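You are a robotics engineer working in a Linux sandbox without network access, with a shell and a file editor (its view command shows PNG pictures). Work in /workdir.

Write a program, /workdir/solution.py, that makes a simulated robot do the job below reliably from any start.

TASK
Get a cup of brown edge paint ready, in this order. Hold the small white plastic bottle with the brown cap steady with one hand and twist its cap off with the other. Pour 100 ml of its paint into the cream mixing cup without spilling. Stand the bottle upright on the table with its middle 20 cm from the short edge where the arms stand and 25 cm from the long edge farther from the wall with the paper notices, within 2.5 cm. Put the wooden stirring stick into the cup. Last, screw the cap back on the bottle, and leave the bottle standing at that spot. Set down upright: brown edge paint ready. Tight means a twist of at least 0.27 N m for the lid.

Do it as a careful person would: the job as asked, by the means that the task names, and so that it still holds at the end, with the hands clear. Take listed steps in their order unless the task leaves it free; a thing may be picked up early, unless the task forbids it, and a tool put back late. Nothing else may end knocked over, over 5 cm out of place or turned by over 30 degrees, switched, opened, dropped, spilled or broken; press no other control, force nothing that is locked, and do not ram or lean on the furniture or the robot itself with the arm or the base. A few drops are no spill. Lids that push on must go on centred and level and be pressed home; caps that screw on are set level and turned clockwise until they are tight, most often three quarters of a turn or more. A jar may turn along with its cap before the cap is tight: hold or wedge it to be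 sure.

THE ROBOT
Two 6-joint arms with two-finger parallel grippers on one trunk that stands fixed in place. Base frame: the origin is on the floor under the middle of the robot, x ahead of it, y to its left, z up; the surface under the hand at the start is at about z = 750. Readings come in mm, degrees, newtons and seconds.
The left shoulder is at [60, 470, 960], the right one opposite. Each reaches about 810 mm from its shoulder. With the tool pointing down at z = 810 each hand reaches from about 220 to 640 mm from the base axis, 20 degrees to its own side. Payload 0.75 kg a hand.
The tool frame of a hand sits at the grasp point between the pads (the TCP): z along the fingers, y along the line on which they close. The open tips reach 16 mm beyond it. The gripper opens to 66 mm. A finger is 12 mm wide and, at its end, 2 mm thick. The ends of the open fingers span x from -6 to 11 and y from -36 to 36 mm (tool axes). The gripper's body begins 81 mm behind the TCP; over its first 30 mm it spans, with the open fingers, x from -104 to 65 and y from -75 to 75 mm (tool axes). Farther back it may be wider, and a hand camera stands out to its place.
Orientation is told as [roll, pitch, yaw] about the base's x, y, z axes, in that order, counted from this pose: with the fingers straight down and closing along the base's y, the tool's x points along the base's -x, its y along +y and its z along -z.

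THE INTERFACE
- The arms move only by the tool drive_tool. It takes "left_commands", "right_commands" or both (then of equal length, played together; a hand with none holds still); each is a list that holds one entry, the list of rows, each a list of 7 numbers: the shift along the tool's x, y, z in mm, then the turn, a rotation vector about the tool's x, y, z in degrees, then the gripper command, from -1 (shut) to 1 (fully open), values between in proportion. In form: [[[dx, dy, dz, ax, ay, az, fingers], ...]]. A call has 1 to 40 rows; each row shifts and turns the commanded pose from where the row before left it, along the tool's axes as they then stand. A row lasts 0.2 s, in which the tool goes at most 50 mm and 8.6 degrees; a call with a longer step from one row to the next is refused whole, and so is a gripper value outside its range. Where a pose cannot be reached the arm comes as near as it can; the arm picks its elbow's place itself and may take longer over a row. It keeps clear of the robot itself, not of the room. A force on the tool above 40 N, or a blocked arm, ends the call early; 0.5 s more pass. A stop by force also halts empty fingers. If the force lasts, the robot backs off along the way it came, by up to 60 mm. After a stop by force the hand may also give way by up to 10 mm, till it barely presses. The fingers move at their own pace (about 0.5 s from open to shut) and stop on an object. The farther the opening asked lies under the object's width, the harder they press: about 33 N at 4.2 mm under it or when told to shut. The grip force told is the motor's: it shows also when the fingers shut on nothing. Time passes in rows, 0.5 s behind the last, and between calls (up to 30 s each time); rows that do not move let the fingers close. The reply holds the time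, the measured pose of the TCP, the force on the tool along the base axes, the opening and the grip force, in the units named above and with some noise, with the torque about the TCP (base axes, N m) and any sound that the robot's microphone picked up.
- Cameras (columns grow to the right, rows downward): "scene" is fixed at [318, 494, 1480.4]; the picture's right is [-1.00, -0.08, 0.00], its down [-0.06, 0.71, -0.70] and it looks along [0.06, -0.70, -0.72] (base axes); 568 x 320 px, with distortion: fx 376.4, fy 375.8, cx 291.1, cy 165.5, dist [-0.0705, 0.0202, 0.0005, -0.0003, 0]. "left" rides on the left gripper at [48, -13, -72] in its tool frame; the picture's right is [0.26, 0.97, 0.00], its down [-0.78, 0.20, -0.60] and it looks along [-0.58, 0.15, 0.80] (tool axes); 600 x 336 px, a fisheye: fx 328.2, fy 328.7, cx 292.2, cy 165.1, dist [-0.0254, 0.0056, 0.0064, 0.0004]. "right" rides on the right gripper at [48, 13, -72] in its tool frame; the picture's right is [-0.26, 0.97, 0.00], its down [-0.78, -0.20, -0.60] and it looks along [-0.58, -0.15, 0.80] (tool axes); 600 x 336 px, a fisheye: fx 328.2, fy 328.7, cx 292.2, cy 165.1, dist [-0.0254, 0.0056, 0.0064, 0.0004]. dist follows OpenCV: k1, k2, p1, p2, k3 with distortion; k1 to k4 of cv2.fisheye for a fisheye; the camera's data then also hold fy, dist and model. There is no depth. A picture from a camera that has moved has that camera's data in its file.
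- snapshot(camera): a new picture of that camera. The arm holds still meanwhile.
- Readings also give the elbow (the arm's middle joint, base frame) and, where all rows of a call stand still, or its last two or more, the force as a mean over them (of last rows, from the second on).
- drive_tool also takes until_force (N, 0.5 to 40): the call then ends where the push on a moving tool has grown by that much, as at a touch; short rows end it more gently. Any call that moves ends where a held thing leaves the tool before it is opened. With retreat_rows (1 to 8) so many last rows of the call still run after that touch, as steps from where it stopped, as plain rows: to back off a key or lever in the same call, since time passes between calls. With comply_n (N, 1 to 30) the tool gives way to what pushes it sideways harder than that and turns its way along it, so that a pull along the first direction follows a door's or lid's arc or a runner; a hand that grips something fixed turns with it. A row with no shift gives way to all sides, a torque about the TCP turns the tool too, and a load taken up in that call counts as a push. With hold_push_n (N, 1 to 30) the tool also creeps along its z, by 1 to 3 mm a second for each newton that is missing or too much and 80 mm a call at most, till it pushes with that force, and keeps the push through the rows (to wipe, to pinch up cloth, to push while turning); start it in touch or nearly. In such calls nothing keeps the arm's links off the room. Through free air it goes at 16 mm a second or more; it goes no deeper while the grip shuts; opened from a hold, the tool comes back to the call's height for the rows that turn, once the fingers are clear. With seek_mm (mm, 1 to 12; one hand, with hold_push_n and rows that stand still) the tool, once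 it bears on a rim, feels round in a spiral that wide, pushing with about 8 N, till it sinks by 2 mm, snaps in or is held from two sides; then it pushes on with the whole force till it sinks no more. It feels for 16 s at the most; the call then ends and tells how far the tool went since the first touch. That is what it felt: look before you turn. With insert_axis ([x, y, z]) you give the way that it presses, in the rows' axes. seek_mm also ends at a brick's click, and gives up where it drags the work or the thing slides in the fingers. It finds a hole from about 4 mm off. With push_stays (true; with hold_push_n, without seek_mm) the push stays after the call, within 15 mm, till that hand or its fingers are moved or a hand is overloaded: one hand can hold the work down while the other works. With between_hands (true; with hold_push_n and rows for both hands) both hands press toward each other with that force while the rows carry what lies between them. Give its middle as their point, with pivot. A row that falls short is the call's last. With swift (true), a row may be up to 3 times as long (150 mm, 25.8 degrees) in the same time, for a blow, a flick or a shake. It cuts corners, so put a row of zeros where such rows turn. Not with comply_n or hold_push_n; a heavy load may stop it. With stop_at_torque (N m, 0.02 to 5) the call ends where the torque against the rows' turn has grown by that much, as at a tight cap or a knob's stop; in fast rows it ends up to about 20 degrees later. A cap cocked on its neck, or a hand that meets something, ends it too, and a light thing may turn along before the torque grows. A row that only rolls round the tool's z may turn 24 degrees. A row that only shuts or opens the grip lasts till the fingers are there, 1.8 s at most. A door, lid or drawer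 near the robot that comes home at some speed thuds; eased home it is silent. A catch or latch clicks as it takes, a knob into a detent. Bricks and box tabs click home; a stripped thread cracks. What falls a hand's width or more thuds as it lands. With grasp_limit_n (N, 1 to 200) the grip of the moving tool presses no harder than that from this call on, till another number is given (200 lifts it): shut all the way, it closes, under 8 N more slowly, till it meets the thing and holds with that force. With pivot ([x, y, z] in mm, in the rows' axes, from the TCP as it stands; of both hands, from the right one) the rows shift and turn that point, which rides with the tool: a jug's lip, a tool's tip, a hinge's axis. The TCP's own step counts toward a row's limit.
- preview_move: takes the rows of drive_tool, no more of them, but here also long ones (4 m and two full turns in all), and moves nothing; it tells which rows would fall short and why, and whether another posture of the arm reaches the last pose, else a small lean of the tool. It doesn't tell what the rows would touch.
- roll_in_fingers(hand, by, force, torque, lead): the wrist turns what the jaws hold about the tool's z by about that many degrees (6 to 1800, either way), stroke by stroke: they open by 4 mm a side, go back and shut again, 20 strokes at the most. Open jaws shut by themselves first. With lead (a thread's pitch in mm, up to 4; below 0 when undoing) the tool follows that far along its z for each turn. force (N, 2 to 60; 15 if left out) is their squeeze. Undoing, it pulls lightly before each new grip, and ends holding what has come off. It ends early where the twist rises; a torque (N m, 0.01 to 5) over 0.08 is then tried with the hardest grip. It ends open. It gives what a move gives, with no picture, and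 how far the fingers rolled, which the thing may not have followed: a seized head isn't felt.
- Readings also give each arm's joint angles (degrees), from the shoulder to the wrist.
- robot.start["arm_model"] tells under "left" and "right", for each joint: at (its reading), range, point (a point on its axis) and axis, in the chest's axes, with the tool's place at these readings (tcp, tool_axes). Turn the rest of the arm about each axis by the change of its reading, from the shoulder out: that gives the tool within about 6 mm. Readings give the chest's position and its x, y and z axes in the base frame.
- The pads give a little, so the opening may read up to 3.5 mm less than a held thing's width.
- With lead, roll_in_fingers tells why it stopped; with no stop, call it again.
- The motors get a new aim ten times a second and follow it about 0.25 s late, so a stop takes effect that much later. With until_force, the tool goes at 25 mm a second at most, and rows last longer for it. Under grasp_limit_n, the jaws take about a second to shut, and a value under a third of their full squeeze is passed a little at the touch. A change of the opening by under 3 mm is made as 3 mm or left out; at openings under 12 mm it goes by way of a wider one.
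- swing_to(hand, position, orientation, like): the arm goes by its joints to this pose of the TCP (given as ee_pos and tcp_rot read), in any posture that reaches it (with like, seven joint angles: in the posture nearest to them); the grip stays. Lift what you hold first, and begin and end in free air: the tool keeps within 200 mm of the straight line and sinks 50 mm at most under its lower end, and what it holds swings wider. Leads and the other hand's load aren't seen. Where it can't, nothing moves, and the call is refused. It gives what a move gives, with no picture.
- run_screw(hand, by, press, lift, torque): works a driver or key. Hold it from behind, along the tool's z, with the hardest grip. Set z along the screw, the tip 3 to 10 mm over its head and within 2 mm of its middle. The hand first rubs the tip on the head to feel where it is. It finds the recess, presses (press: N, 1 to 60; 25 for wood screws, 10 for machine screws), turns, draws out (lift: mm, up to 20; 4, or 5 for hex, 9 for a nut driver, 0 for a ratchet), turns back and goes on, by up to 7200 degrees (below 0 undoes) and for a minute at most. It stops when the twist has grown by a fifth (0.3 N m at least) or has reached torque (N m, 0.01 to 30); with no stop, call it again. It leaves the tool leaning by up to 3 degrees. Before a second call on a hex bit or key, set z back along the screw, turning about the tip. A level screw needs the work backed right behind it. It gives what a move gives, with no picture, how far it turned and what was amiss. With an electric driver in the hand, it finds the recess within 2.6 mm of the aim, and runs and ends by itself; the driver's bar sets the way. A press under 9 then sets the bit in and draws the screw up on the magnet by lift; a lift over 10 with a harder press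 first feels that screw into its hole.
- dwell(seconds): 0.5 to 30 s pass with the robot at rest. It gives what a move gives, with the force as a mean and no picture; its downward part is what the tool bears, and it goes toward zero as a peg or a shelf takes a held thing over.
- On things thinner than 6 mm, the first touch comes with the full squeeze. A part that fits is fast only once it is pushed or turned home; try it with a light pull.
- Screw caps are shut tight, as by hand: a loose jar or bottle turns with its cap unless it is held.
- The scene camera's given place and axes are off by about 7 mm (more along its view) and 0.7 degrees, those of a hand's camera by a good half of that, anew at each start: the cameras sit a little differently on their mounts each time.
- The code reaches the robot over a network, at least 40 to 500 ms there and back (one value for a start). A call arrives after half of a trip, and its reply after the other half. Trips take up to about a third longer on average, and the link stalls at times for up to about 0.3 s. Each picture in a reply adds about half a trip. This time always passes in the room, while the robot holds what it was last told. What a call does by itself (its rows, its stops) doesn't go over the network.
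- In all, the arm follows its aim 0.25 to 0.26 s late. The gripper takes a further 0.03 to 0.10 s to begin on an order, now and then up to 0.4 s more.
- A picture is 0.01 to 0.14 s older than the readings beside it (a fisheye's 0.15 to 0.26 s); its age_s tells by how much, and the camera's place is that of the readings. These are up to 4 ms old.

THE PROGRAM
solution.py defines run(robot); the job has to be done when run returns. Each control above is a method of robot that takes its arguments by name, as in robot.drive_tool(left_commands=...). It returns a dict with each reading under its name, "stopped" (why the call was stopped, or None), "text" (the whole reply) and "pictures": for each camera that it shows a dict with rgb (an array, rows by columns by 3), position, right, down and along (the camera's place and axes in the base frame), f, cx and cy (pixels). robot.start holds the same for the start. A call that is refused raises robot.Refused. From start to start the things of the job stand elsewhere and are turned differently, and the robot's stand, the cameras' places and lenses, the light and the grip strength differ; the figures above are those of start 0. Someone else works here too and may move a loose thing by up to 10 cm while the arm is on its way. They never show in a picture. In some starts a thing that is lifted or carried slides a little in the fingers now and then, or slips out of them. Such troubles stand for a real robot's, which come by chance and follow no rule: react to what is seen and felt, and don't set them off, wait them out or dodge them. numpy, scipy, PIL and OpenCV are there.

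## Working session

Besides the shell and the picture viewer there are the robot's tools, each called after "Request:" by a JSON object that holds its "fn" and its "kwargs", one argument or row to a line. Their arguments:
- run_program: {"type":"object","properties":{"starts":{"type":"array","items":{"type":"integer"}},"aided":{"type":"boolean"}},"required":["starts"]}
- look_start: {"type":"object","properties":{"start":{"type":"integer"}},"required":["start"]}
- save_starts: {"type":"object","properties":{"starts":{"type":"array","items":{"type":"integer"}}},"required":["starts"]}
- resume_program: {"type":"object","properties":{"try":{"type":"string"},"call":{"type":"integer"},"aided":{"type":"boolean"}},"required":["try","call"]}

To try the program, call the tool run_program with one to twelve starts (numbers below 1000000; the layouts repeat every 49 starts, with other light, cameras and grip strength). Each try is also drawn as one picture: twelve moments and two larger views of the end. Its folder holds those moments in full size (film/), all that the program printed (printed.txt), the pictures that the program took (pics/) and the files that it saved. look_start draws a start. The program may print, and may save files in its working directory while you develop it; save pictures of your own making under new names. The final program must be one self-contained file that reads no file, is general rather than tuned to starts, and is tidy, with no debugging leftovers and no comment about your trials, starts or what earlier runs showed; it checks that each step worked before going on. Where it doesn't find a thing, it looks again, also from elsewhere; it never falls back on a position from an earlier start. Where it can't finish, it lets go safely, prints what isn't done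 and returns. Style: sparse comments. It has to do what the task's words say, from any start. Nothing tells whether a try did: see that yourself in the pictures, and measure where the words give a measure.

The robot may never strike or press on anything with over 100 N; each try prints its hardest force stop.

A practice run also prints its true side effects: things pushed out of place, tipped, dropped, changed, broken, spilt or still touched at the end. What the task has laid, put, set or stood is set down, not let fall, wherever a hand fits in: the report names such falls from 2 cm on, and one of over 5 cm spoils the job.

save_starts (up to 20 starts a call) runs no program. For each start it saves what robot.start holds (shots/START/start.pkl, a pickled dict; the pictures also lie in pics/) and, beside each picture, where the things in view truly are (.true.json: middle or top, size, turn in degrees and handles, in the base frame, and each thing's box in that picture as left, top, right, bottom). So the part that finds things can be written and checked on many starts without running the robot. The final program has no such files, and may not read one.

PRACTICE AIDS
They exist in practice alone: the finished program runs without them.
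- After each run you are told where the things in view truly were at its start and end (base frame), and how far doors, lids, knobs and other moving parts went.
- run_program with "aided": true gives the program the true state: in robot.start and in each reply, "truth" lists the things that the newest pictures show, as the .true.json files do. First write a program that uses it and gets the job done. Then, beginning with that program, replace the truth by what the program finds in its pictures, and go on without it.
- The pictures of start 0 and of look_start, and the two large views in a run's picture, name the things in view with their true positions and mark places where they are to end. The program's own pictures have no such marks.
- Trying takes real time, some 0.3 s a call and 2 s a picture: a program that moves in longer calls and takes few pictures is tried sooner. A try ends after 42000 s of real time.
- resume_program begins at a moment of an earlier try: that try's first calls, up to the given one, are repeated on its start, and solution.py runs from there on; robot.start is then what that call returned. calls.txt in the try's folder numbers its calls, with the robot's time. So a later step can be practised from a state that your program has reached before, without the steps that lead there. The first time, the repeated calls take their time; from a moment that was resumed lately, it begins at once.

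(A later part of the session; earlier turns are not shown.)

```bash
cd /workdir && cat dev/motion.py && cat dev/vision.py && cat dev/shapes.py
```

```text
import math
import cv2
import numpy as np
from scipy.optimize import least_squares
from scipy.ndimage import map_coordinates

UP = np.array([0.0, 0.0, 1.0])
DOWN = np.diag([-1.0, 1.0, -1.0])


def rot(v):
    return cv2.Rodrigues(np.radians(np.asarray(v, float)))[0]


def rotvec(R):
    w = np.array([R[2, 1] - R[1, 2], R[0, 2] - R[2, 0], R[1, 0] - R[0, 1]]) / 2
    s, c = np.linalg.norm(w), (np.trace(R) - 1) / 2
    if s < 1e-4 and c < 0:
        return np.degrees(cv2.Rodrigues(R)[0].ravel())
    return w * math.degrees(math.atan2(s, c)) / max(s, 1e-12)


def rx(a):
    c, s = math.cos(math.radians(a)), math.sin(math.radians(a))
    return np.array([[1, 0, 0], [0, c, -s], [0, s, c]])


def ry(a):
    c, s = math.cos(math.radians(a)), math.sin(math.radians(a))
    return np.array([[c, 0, s], [0, 1, 0], [-s, 0, c]])


def rz(a):
    c, s = math.cos(math.radians(a)), math.sin(math.radians(a))
    return np.array([[c, -s, 0], [s, c, 0], [0, 0, 1]])


def unit(v):
    v = np.asarray(v, float)
    return v / np.maximum(np.linalg.norm(v, axis=-1, keepdims=True), 1e-12)


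def aim(heading, pitch, roll=0.0):
    """Tool axes with z toward heading, pitched down, and the camera underneath."""
    return rz(heading) @ ry(pitch - 90) @ DOWN @ rz(roll)


def wrap(a):
    return (a + 180.0) % 360.0 - 180.0


class Stuck(Exception):
    pass


class Arm:
    FLANGE = np.array([[0.0, 0, 1], [0, 1, 0], [-1, 0, 0]])
    UPPER, FORE, HAND, CRANK = 305.9, 300.0, 200.0, 11.31
    LOW = np.array([-172.0, -100, 16, -172, -102, -172])
    HIGH = np.array([172.0, 68, 170, 172, 123, 172])
    PLAY = np.array([0.3, 1.7, 0.8, 0.4, 0.45, 0.35])
    SAG = np.array([0.0, 0.6, -0.1, 0.0, 0.2, 0.0])

    def __init__(self, robot, name):
        self.robot, self.name = robot, name
        self.sign = np.array([-1, 1, 1, -1, 1, -1]) if name == "left" else np.ones(6)
        self.shoulder = np.array([60.0, 470.0 if name == "left" else -470.0, 960.0])
        self.fingers = 1.0
        self.read(robot.start)
        self.resync()

    def fk(self, q):
        turn = rz(q[0])
        elbow = self.shoulder + self.UPPER * (turn @ ry(q[1] + self.CRANK - 90))[:, 0]
        fore = turn @ ry(q[1] + q[2] - 90)
        R = fore @ rx(q[3]) @ ry(q[4]) @ rx(q[5]) @ self.FLANGE
        return elbow + self.FORE * fore[:, 0] + self.HAND * R[:, 2], R

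    def ik(self, p, R, near, limits=True):
        d = p - self.HAND * R[:, 2] - self.shoulder
        flat, far = math.hypot(d[0], d[1]), np.linalg.norm(d)
        c = (far**2 - self.UPPER**2 - self.FORE**2) / (2 * self.UPPER * self.FORE)
        if abs(c) > 1 and limits:
            return None
        bend = math.acos(max(-1, min(1, c)))
        rise = math.atan2(d[2], flat) + math.atan2(self.FORE * math.sin(bend), self.UPPER + self.FORE * math.cos(bend))
        arm = [math.degrees(math.atan2(d[1], d[0])), 90 - self.CRANK - math.degrees(rise), math.degrees(bend) + self.CRANK]
        W = (rz(arm[0]) @ ry(arm[1] + arm[2] - 90)).T @ R @ self.FLANGE.T
        b = math.degrees(math.acos(max(-1, min(1, W[0, 0]))))
        a, c = math.degrees(math.atan2(W[1, 0], -W[2, 0])), math.degrees(math.atan2(W[0, 1], W[0, 2]))
        best = None
        for wrist in ((a, b, c), (a + 180, -b, c + 180)):
            q = np.array([*arm, *wrist])
            q[[3, 5]] = near[[3, 5]] + wrap(q[[3, 5]] - near[[3, 5]])
            if best is None or np.abs(q - near)[3:].sum() < np.abs(best - near)[3:].sum():
                best = q
        if limits and ((best < self.LOW).any() or (best > self.HIGH).any()):
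            return None
        return best

    def read(self, reply):
        n = self.name
        self.reply = reply
        roll, pitch, yaw = reply[n + "_tcp_rot"]
        self.p, self.R = np.array(reply[n + "_ee_pos"], float), rz(yaw) @ ry(pitch) @ rx(roll) @ DOWN
        self.joints = np.delete(np.array(reply[n + "_joint angles"], float), 2) * self.sign
        self.q = self.ik(self.p, self.R, self.joints, limits=False)
        self.width = reply[n + "_grip_width"]
        self.force = np.array(reply.get(n + "_mean force", reply[n + "_ft_force"]), float)

    def resync(self):
        self.cmd, self.goal = self.q.copy(), self.q.copy()
        self.lo, self.hi = -0.3 * self.PLAY, 0.3 * self.PLAY

    def rows(self, path):
        rows, (p, R) = [], self.fk(self.cmd)
        for q in path:
            p1, R1 = self.fk(q)
            rows.append([*map(float, R.T @ (p1 - p)), *map(float, rotvec(R.T @ R1)), float(self.fingers)])
            p, R = p1, R1
        return rows

    def play(self, path, **options):
        """Run a path of joint commands; tells why it was stopped, if it was."""
        for i in range(0, len(path), 40):
            part, before = path[i:i + 40], self.q
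            self.read(self.robot.drive_tool(**{self.name + "_commands": [self.rows(part)]}, **options))
            if self.reply["stopped"]:
                self.resync()
                return self.reply["stopped"]
            self.cmd = np.array(part[-1])
            lag, moved = self.q - self.cmd, self.q - before
            self.lo = np.where(moved > 0.15, lag, np.where(moved < -0.15, lag - self.PLAY, np.minimum(self.lo, lag)))
            self.hi = np.where(moved < -0.15, lag, np.where(moved > 0.15, lag + self.PLAY, np.maximum(self.hi, lag)))
        return None

    def pace(self, points, speed, turn):
        """Resample a chain of joint positions into rows, easing in and out."""
        points = np.array(points)
        fine = np.vstack([np.linspace(a, b, max(2, int(np.abs(b - a).max() / 2) + 2))[:-1]
                          for a, b in zip(points, points[1:])] + [points[-1:]])
        poses = [self.fk(q) for q in fine]
        cost = [max(np.linalg.norm(b[0] - a[0]) / speed, np.linalg.norm(rotvec(a[1].T @ b[1])) / turn,
                    np.abs(qb - qa).max() / 9, 1e-6) for a, b, qa, qb in zip(poses, poses[1:], fine, fine[1:])]
        along = np.r_[0, np.cumsum(cost)]
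        n = int(math.ceil(along[-1])) + (2 if along[-1] > 0.6 else 0)
        steps = np.minimum(np.minimum(np.arange(1, n + 1), np.arange(n, 0, -1)) / 2.5, 1)
        at = np.cumsum(steps) / steps.sum() * along[-1]
        return np.array([np.interp(at, along, fine[:, j]) for j in range(6)]).T

    def line(self, q, p, R):
        p0, R0 = self.fk(q)
        turn = rotvec(R0.T @ R)
        n = int(max(np.linalg.norm(p - p0) / 8, np.linalg.norm(turn) / 3)) + 1
        path = [q]
        for t in np.arange(1, n + 1) / n:
            q = self.ik(p0 + t * (p - p0), R0 @ rot(t * turn), q)
            if q is None:
                return None
            path.append(q)
        return path

    def follow(self, points, speed=30.0, turn=6.0, **options):
        """Follow joint positions from the present goal on, leading each joint by its friction."""
        path = self.pace([self.goal, *points], speed, turn)
        lag, commands, last = self.goal - self.cmd, [], self.goal
        for q in path:
            lag = np.where(q - last > 0.02, self.lo, np.where(q - last < -0.02, self.hi, lag))
            commands.append(q - lag)
            last = q
        self.goal = path[-1]
        return self.play(commands, **options)

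    def go(self, p, R=None, settle=0.0, **options):
        path = self.line(self.goal, np.asarray(p, float), self.fk(self.goal)[1] if R is None else R)
        if path is None:
            raise Stuck(f"the {self.name} hand cannot reach {np.round(p)}")
        stopped = self.follow(path[1:], **options)
        if settle and not stopped:
            self.settle(settle)
        return stopped

    def settle(self, tolerance=1.0, tries=5):
        p, R = self.fk(self.goal)
        for _ in range(tries):
            if np.linalg.norm(self.p - p) < tolerance and np.linalg.norm(rotvec(R.T @ self.R)) < 0.6 * tolerance:
                break
            miss = self.goal - self.q
            step = np.where(miss > 0, self.goal - self.lo, self.goal - self.hi) - self.cmd
            step = np.where(np.abs(miss) > [0.05, 0.08, 0.1, 0.2, 0.2, 0.2], step, 0)
            self.play([self.cmd + np.clip(step, -2.5, 2.5)])

    def grip(self, opening, rows=1, **options):
        self.fingers = float(np.clip(opening / 33.0 - 1, -1, 1))
        return self.play([self.cmd] * rows, **options)


class View:
    def __init__(self, picture, shift=(0, 0, 0), turn=(0, 0, 0)):
        self.picture = picture
        self.rgb = picture["rgb"].astype(np.float32)
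        self.size = np.array(self.rgb.shape[1::-1])
        u, _, vt = np.linalg.svd([picture["right"], picture["down"], picture["along"]])
        self.R = rot(turn) @ u @ vt
        self.eye = np.array(picture["position"], float) + np.asarray(shift, float) @ u @ vt
        self.f, self.c = np.array([picture["f"], picture["fy"]]), np.array([picture["cx"], picture["cy"]])
        self.dist, self.fisheye = np.array(picture["dist"], float), picture["model"] == "fisheye"

    def bend(self, t):
        k, s = self.dist, t * t
        if self.fisheye:
            return t * (1 + s * (k[0] + s * (k[1] + s * (k[2] + s * k[3]))))
        return t * (1 + s * (k[0] + s * (k[1] + s * k[4])))

    def project(self, P):
        q = (np.asarray(P, float) - self.eye) @ self.R.T
        r = np.maximum(np.hypot(q[..., 0], q[..., 1]), 1e-9)
        t = np.minimum(np.arctan2(r, q[..., 2]), 1.5 if self.fisheye else 1.1)
        return q[..., :2] * (self.bend(t if self.fisheye else np.tan(t)) / r)[..., None] * self.f + self.c

    def rays(self, uv):
        d = (np.asarray(uv, float) - self.c) / self.f
        r = np.maximum(np.linalg.norm(d, axis=-1, keepdims=True), 1e-9)
        t = r
        for _ in range(6):
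            t = t + r - self.bend(t)
        t = t if self.fisheye else np.arctan(t)
        return np.concatenate([d / r * np.sin(t), np.cos(t)], -1) @ self.R

    def onto(self, uv, z):
        d = self.rays(uv)
        return self.eye + d * ((z - self.eye[2]) / np.minimum(d[..., 2:], -1e-3))

    def inside(self, uv, margin=2):
        return ((uv > margin) & (uv < self.size - 1 - margin)).all(-1)

    def sample(self, uv, image=None):
        image = self.rgb if image is None else image
        flat = np.asarray(uv, np.float32).reshape(-1, 2)
        grid = np.resize(flat, (len(flat) // 1000 + 1, 1000, 2))
        out = cv2.remap(image, grid, None, cv2.INTER_LINEAR, borderMode=cv2.BORDER_REPLICATE)
        return out.reshape(-1, *image.shape[2:])[:len(flat)].reshape(*np.shape(uv)[:-1], *image.shape[2:])


def slope(profile, k=2):
    """Change across k samples to either side, along axis 1."""
    padded = np.concatenate([profile[:, :1].repeat(k, 1), profile, profile[:, -1:].repeat(k, 1)], 1)
    return padded[:, 2 * k:] - padded[:, :-2 * k]


def brighter_outside(profile):
    return slope(profile.mean(-1))


def fit(view, shape, x, sigma, reaches, score, floor=6.0, centre=None, hidden=None):
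    """Fit shape(x) -> (points, tangents, inner points) to the edges of a picture.

    Gives x and, for each point, whether an edge was found on it and whether it is in sight."""
    x = np.array(x, float)
    centre, sigma = x.copy() if centre is None else np.array(centre, float), np.asarray(sigma, float)
    for reach in reaches:
        P, T, inner = shape(x)
        uv = view.project(P)
        normal = unit(view.project(P + 0.1 * T) - uv)[:, ::-1] * [1, -1]
        normal *= np.where(((uv - view.project(inner)) * normal).sum(1) < 0, -1, 1)[:, None]
        steps = np.arange(-reach - 3, reach + 3.1, 0.5)
        strength = score(view.sample(uv[:, None] + normal[:, None] * steps[:, None]))
        k = 6 + np.argmax((strength * np.exp(-0.5 * (steps / reach) ** 2))[:, 6:-6], 1)
        i = np.arange(len(k))
        for _ in range(2):
            k = k + (strength[i, k + 1] > strength[i, k]) - (strength[i, k - 1] > strength[i, k]).astype(int)
        a, b, c = strength[i, k - 1], strength[i, k], strength[i, k + 1]
        found = steps[k] + 0.25 * np.clip((c - a) / np.maximum(2 * b - a - c, 1e-6), -1, 1)
        seen = view.inside(uv) & view.inside(uv + normal * found[:, None])
        if hidden is not None:
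            seen &= ~hidden(P)
        valid = seen & (b > floor)
        J = np.stack([((view.project(shape(x + 0.02 * e)[0]) - uv) * normal).sum(1) / 0.02 for e in np.eye(len(x))], 1)
        step = np.zeros(len(x))
        for spread in np.geomspace(max(reach / 2, 0.6), max(reach / 6, 0.5), 6):
            w = valid * np.minimum(b / (3 * floor), 1) / (1 + ((found - J @ step) / spread) ** 2) ** 2
            step = np.linalg.solve(J.T * w @ J + np.diag(sigma**-2.0), J.T * w @ found + (centre - x) / sigma**2)
        x += step
    fit.debug = uv + normal * found[:, None], normal, valid, found - J @ step, view.project(shape(x)[0])
    return x, valid & (np.abs(found - J @ step) < 1.0), seen


def across(axis):
    a = unit(np.cross(axis, [1.0, 0, 0] if abs(axis[0]) < 0.8 else [0, 1.0, 0]))
    return a, np.cross(axis, a)


def lean(axis, x):
    a, b = across(axis)
    return unit(axis + math.radians(x[0]) * a + math.radians(x[1]) * b)


def join(*parts):
    return tuple(np.concatenate(p) for p in zip(*parts))


class Lathe:
    """Outlines of a round thing as seen from eye; heights count from origin along axis."""

    def __init__(self, origin, axis, eye):
        self.origin, self.axis = np.asarray(origin, float), np.asarray(axis, float)
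        self.high = (eye - self.origin) @ self.axis
        flat = eye - self.origin - self.high * self.axis
        self.off = np.linalg.norm(flat)
        self.near = flat / max(self.off, 1e-6)
        self.side = np.cross(self.axis, self.near)

    def spoke(self, angle):
        return np.cos(angle)[:, None] * self.near + np.sin(angle)[:, None] * self.side

    def limb(self, r, h, flare=0.0):
        return math.acos(np.clip((r + flare * (self.high - h)) / max(self.off, 1e-6), -0.995, 0.995))

    def arc(self, r, h, first, last, n):
        angle = first + (last - first) * (np.arange(n) + 0.5) / n
        middle = self.origin + h * self.axis
        return middle + r * self.spoke(angle), self.spoke(angle + np.pi / 2), np.tile(middle, (n, 1))

    def near_arc(self, r, h, n, share=1.0):
        return self.arc(r, h, -share * self.limb(r, h), share * self.limb(r, h), n)

    def far_arc(self, r, h, n):
        return self.arc(r, h, self.limb(r, h), 2 * np.pi - self.limb(r, h), n)

    def walls(self, r0, h0, r1, h1, n):
        flare = (r1 - r0) / (h1 - h0)
        spoke = self.spoke(self.limb(r0, h0, flare) * np.repeat([1, -1], n))
        t = np.tile((np.arange(n) + 0.5) / n, 2)[:, None]
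        middle = self.origin + (h0 + t * (h1 - h0)) * self.axis
        return middle + (r0 + t * (r1 - r0)) * spoke, self.axis + flare * spoke, middle


FINGER_EDGES = (((6.5, 0.2, 16.4), (-0.4, 0.2, 16.5), 8), ((-2.5, 0.47, 13.9), (-19.84, 5.18, -35), 20),
                ((8.77, 3.31, 14), (15.65, 17.78, -20), 20))


def finger_outline(width):
    return join(*[((np.linspace(a, b, n) + [0, width / 2, 0]) * [1, s, 1], np.tile(unit(np.subtract(b, a)) * [1, s, 1], (n, 1)),
                   np.tile([3, s * (width / 2 + 3), 0], (n, 1))) for s in (1, -1) for a, b, n in FINGER_EDGES])


def calibrate_mount(picture, p, R, width):
    """Where a hand camera truly sits, from the edges of the fingers: its shift, its turn and the share of edges met."""
    view = View(picture)
    P, T, inner = finger_outline(width)
    P, T, inner = P @ R.T + p, T @ R.T, inner @ R.T + p
    uv = view.project(P)
    normal = unit(view.project(P + 0.1 * T) - uv)[:, ::-1] * [1, -1]
    normal *= 2 * np.sign(((uv - view.project(inner)) * normal).sum(1))[:, None]
    grey = cv2.GaussianBlur(np.log(view.rgb.mean(-1) + 15), (0, 0), 1.2)
    grid = np.stack(np.meshgrid(*[np.arange(-15, 15.1, 1.25)] * 3), -1).reshape(-1, 3)
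    grid = grid[np.linalg.norm(grid, axis=1) < 16]
    uv = view.project(P - grid[:, None])
    best = np.clip(view.sample(uv + normal, grey) - view.sample(uv - normal, grey), -0.1, 0.4).mean(1).argmax()

    def shape(x):
        return (P - view.eye - x[:3]) @ rot(x[3:]) + view.eye, T, (inner - view.eye - x[:3]) @ rot(x[3:]) + view.eye

    x, met, seen = fit(view, shape, [*grid[best], 0, 0, 0], [10, 10, 10, 0.8, 0.8, 0.8], (6, 4, 3, 3),
                       lambda c: 60 * slope(np.log(c.mean(-1) + 15)), centre=np.zeros(6))
    return view.R @ x[:3], -view.R @ x[3:], met.sum() / max(seen.sum(), 1)
```

```bash
cd /workdir && cat dev/logw.py dev/x3.py dev/env.py dev/lib.py dev/mos.py dev/pr.sh; ls runs dev view
```

```text
import pickle
np.set_printoptions(precision=2,suppress=True,linewidth=200)
class Log:
    def __init__(s, robot):
        s.r=robot; s.start=robot.start; s.Refused=robot.Refused; s.log=[('start',{},robot.start)]
    def __getattr__(s,n):
        f=getattr(s.r,n)
        def g(**k):
            o=f(**k); s.log.append((n,k,o)); return o
        return g
    def save(s): pickle.dump(s.log,open('log.pkl','wb'))
def show(A,tag=''):
    p,R=A.fk(A.goal)
    print(tag,A.name[0],'#',len(A.robot.log)-1,'t',A.reply['clock'],'p',A.p,'err',A.p-p,round(np.linalg.norm(rotvec(A.R@R.T)),1),'q',A.q.round(0),'f',A.force.round(0),'w',A.width,A.reply['stopped'] or '')
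def tr(o,names=('brown paint bottle','lid','mixing cup')):
    print('   truth',[{k:v for k,v in t.items() if k not in('size','box','foot_top_z')} for t in o.get('truth',[]) if t['name'] in names])
def run(robot):
    robot=Log(robot)
    try: body(robot)
    finally: robot.save()
def colour(p): return np.linalg.norm(slope(p),axis=-1)/1.7
def capfit(v,c0):
    def shape(x):
        L=Lathe(x[:3],UP,v.eye)
        return join(L.far_arc(16.3,8,40),L.walls(16.8,-8,16.8,6,5),L.near_arc(16.8,-8-x[3],20))
    x,met,seen=fit(v,shape,[*c0,1],[20,20,20,3],(14,8,5,3,2,2),colour); print('cap',x,met.mean()); return x[:3]
def body(robot):
    L,R=Arm(robot,'left'),Arm(robot,'right')
    cal={A.name:calibrate_mount(robot.start['pictures'][A.name],A.p,A.R,A.width)[:2] for A in(L,R)}; cal['scene']=((0,0,0),(0,0,0))
    def snap(*cs):
        for c in cs: o=robot.snapshot(camera=c)
        tr(o,('brown paint bottle','lid')); return View(o['pictures'][c],*cal[c])
    B=np.array([400-5,-135-3.5,838.]); C=np.array([480,-2,840.])
    R.follow([np.array([10,0,90,0,90,0.])])
    G=aim(-55,12); pre=B-90*G[:,2]
    q1=L.ik(pre+[0,0,130],G,np.array([0,0,0,0,-30,0.]))
    qa=q1.copy(); qa[3]=0; qa[5]=0; qa[4]=-25; qb=L.goal.copy(); qb[3]=0
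    L.follow([qb,qa,q1])
    L.go(pre,G,settle=1); snap('left')
    L.go(B-45*G[:,2],G,settle=1); snap('left')
    L.go(B+3*G[:,2],G,settle=1,speed=10)
    L.grip(0); show(L); snap('left')
    c=np.array([t['centre'] for t in L.reply['truth'] if t['name']=='lid'][0])
    q=R.ik(c+[0,0,110],aim(45,90),R.goal); q[5]=160; R.follow([q],turn=8); R.settle(); show(R); c=capfit(snap('right'),c)
    G=R.fk(R.goal)[1]
    R.go(c-G@[1.5,0,40],settle=1); show(R); c=capfit(snap('right'),c)
    R.go(c-G@[1.5,0,7],settle=.7,speed=8); show(R); c=capfit(snap('right'),c); print((c-R.p)@R.R)
    R.grip(0); show(R); snap('left','right')
    for i in range(11):
        q=R.goal.copy(); q[5]-=30; R.follow([q]); show(R); show(L); print(R.reply['right_torque'],[l for l in R.reply['text'].split('\n') if 'sound' in l or 'hear' in l]); tr(R.reply,('brown paint bottle','lid'))
    snap('left','right')
    for i in range(4):
        R.go(R.fk(R.goal)[0]+[0,0,6]); show(R); tr(R.reply,('brown paint bottle','lid'))
    snap('left','right')
import sys; sys.path.insert(0,'/workdir/dev')
exec(''.join(open(f'/workdir/dev/{n}.py').read() for n in PARTS))
import pickle,glob
from lib import start,draw,truth
from mos import mos
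np.set_printoptions(precision=2,suppress=True,linewidth=200)
def pose(o,n):
    r=o[n+'_tcp_rot']; return np.array(o[n+'_ee_pos']),rz(r[2])@ry(r[1])@rx(r[0])@DOWN
def views(run):
    log=pickle.load(open(glob.glob(f'/workdir/runs/{run}*/log.pkl')[0],'rb')); st=log[0][2]
    cal={n:calibrate_mount(st['pictures'][n],*pose(st,n),st[n+'_grip_width'])[:2] for n in('left','right')}; cal['scene']=((0,0,0),(0,0,0))
    out=[]; last=st
    for i,(n,k,o) in enumerate(log):
        if 'left_ee_pos' in o: last=o
        if n=='snapshot':
            c=k['camera']; v=View(o['pictures'][c],*cal[c]); v.i=i; v.cam=c; v.last=last; v.truth={t['name']:t for t in o.get('truth',[])}; out.append(v)
    return out
def zoom(v,pts,c=None,half=75,k=4,extra=None,txt=''):
    c=np.nanmean(pts,0) if c is None else c; x0=np.round(c-half).astype(int)
    im=cv2.warpAffine(v.picture['rgb'][:,:,::-1].copy(),np.array([[k,0,-(x0[0]-.5)*k-.5],[0,k,-(x0[1]-.5)*k-.5]],float),(int(2*half*k),)*2,flags=cv2.INTER_CUBIC)
    draw(im,pts-x0,k)
    if extra is not None: draw(im,extra-x0,k,(0,255,0))
    cv2.putText(im,txt,(4,16),0,.5,(255,0,0),2)
    return im
import json,pickle,numpy as np,cv2
from scipy.spatial.transform import Rotation as Rot
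def truth(s):
    T={}
    for c in ['scene','left','right']:
        for t in json.load(open(f'/workdir/shots/{s}/pics/000_{c}.true.json'))['things']:
            T.setdefault(t['name'],t)
    return T
def start(s): return pickle.load(open(f'/workdir/shots/{s}/start.pkl','rb'))
def proj(p,P):
    R=np.array([p['right'],p['down'],p['along']])
    q=(np.atleast_2d(P)-p['position'])@R.T
    d=p['dist']
    if p['model']=='fisheye':
        r=np.hypot(q[:,0],q[:,1]); th=np.arctan2(r,q[:,2]); t2=th*th
        k=th*(1+t2*(d[0]+t2*(d[1]+t2*(d[2]+t2*d[3]))))/np.maximum(r,1e-9)
        x,y=q[:,0]*k,q[:,1]*k
    else:
        a,b=q[:,0]/q[:,2],q[:,1]/q[:,2]; r2=a*a+b*b
        k=1+r2*(d[0]+r2*(d[1]+r2*d[4]))
        x=a*k+2*d[2]*a*b+d[3]*(r2+2*a*a); y=b*k+d[2]*(r2+2*b*b)+2*d[3]*a*b
    return np.c_[p['f']*x+p['cx'],p['fy']*y+p['cy']]
def circ(c,r,z,n=60):
    a=np.linspace(0,2*np.pi,n); return np.c_[c[0]+r*np.cos(a),c[1]+r*np.sin(a),np.full(n,z)]
def draw(im,uv,k,col=(0,0,255)):
    for u in uv:
        if np.all(np.isfinite(u)) and np.abs(u).max()<5000: cv2.circle(im,(int((u[0]+.5)*k),int((u[1]+.5)*k)),1,col,-1)
import sys,cv2,numpy as np,glob,os
def mos(ims,cols=3,out='/workdir/view/a.png'):
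    h=max(i.shape[0] for i in ims); w=max(i.shape[1] for i in ims)
    o=np.zeros((h*((len(ims)+cols-1)//cols),w*cols,3),np.uint8)
    for k,i in enumerate(ims): o[k//cols*h:k//cols*h+i.shape[0],k%cols*w:k%cols*w+i.shape[1]]=i
    cv2.imwrite(out,o)
if __name__=='__main__':
    ims=[]
    for f in sys.argv[2:]:
        im=cv2.imread(f); cv2.putText(im,os.path.basename(f)[:-4],(5,18),0,0.55,(0,0,255),2); ims.append(im)
    mos(ims,int(sys.argv[1]))
d=$(ls -d /workdir/runs/*/ | tail -1); [ -n "$1" ] && d=$(ls -d /workdir/runs/$1*/|head -1); echo $d; sed -e "s/'name': //g; s/'centre': //g; s/brown paint bottle/B/g; s/\.0\([],]\)/\1/g; s/'//g" $d/printed.txt
dev:
an1.py
base.py
env.py
fing.py
lib.py
logw.py
lst.py
mos.py
motion.py
ov.py
pr.sh
shapes.py
t1.py
t2.py
t3.py
vision.py
x3.py

runs:
002_start1
005_start0
006_start7
007_start0
008_start0
008_start1
009_start0

view:
a.png
h.png
sc0.png
sc1.png
sc2.png
sc3.png
```

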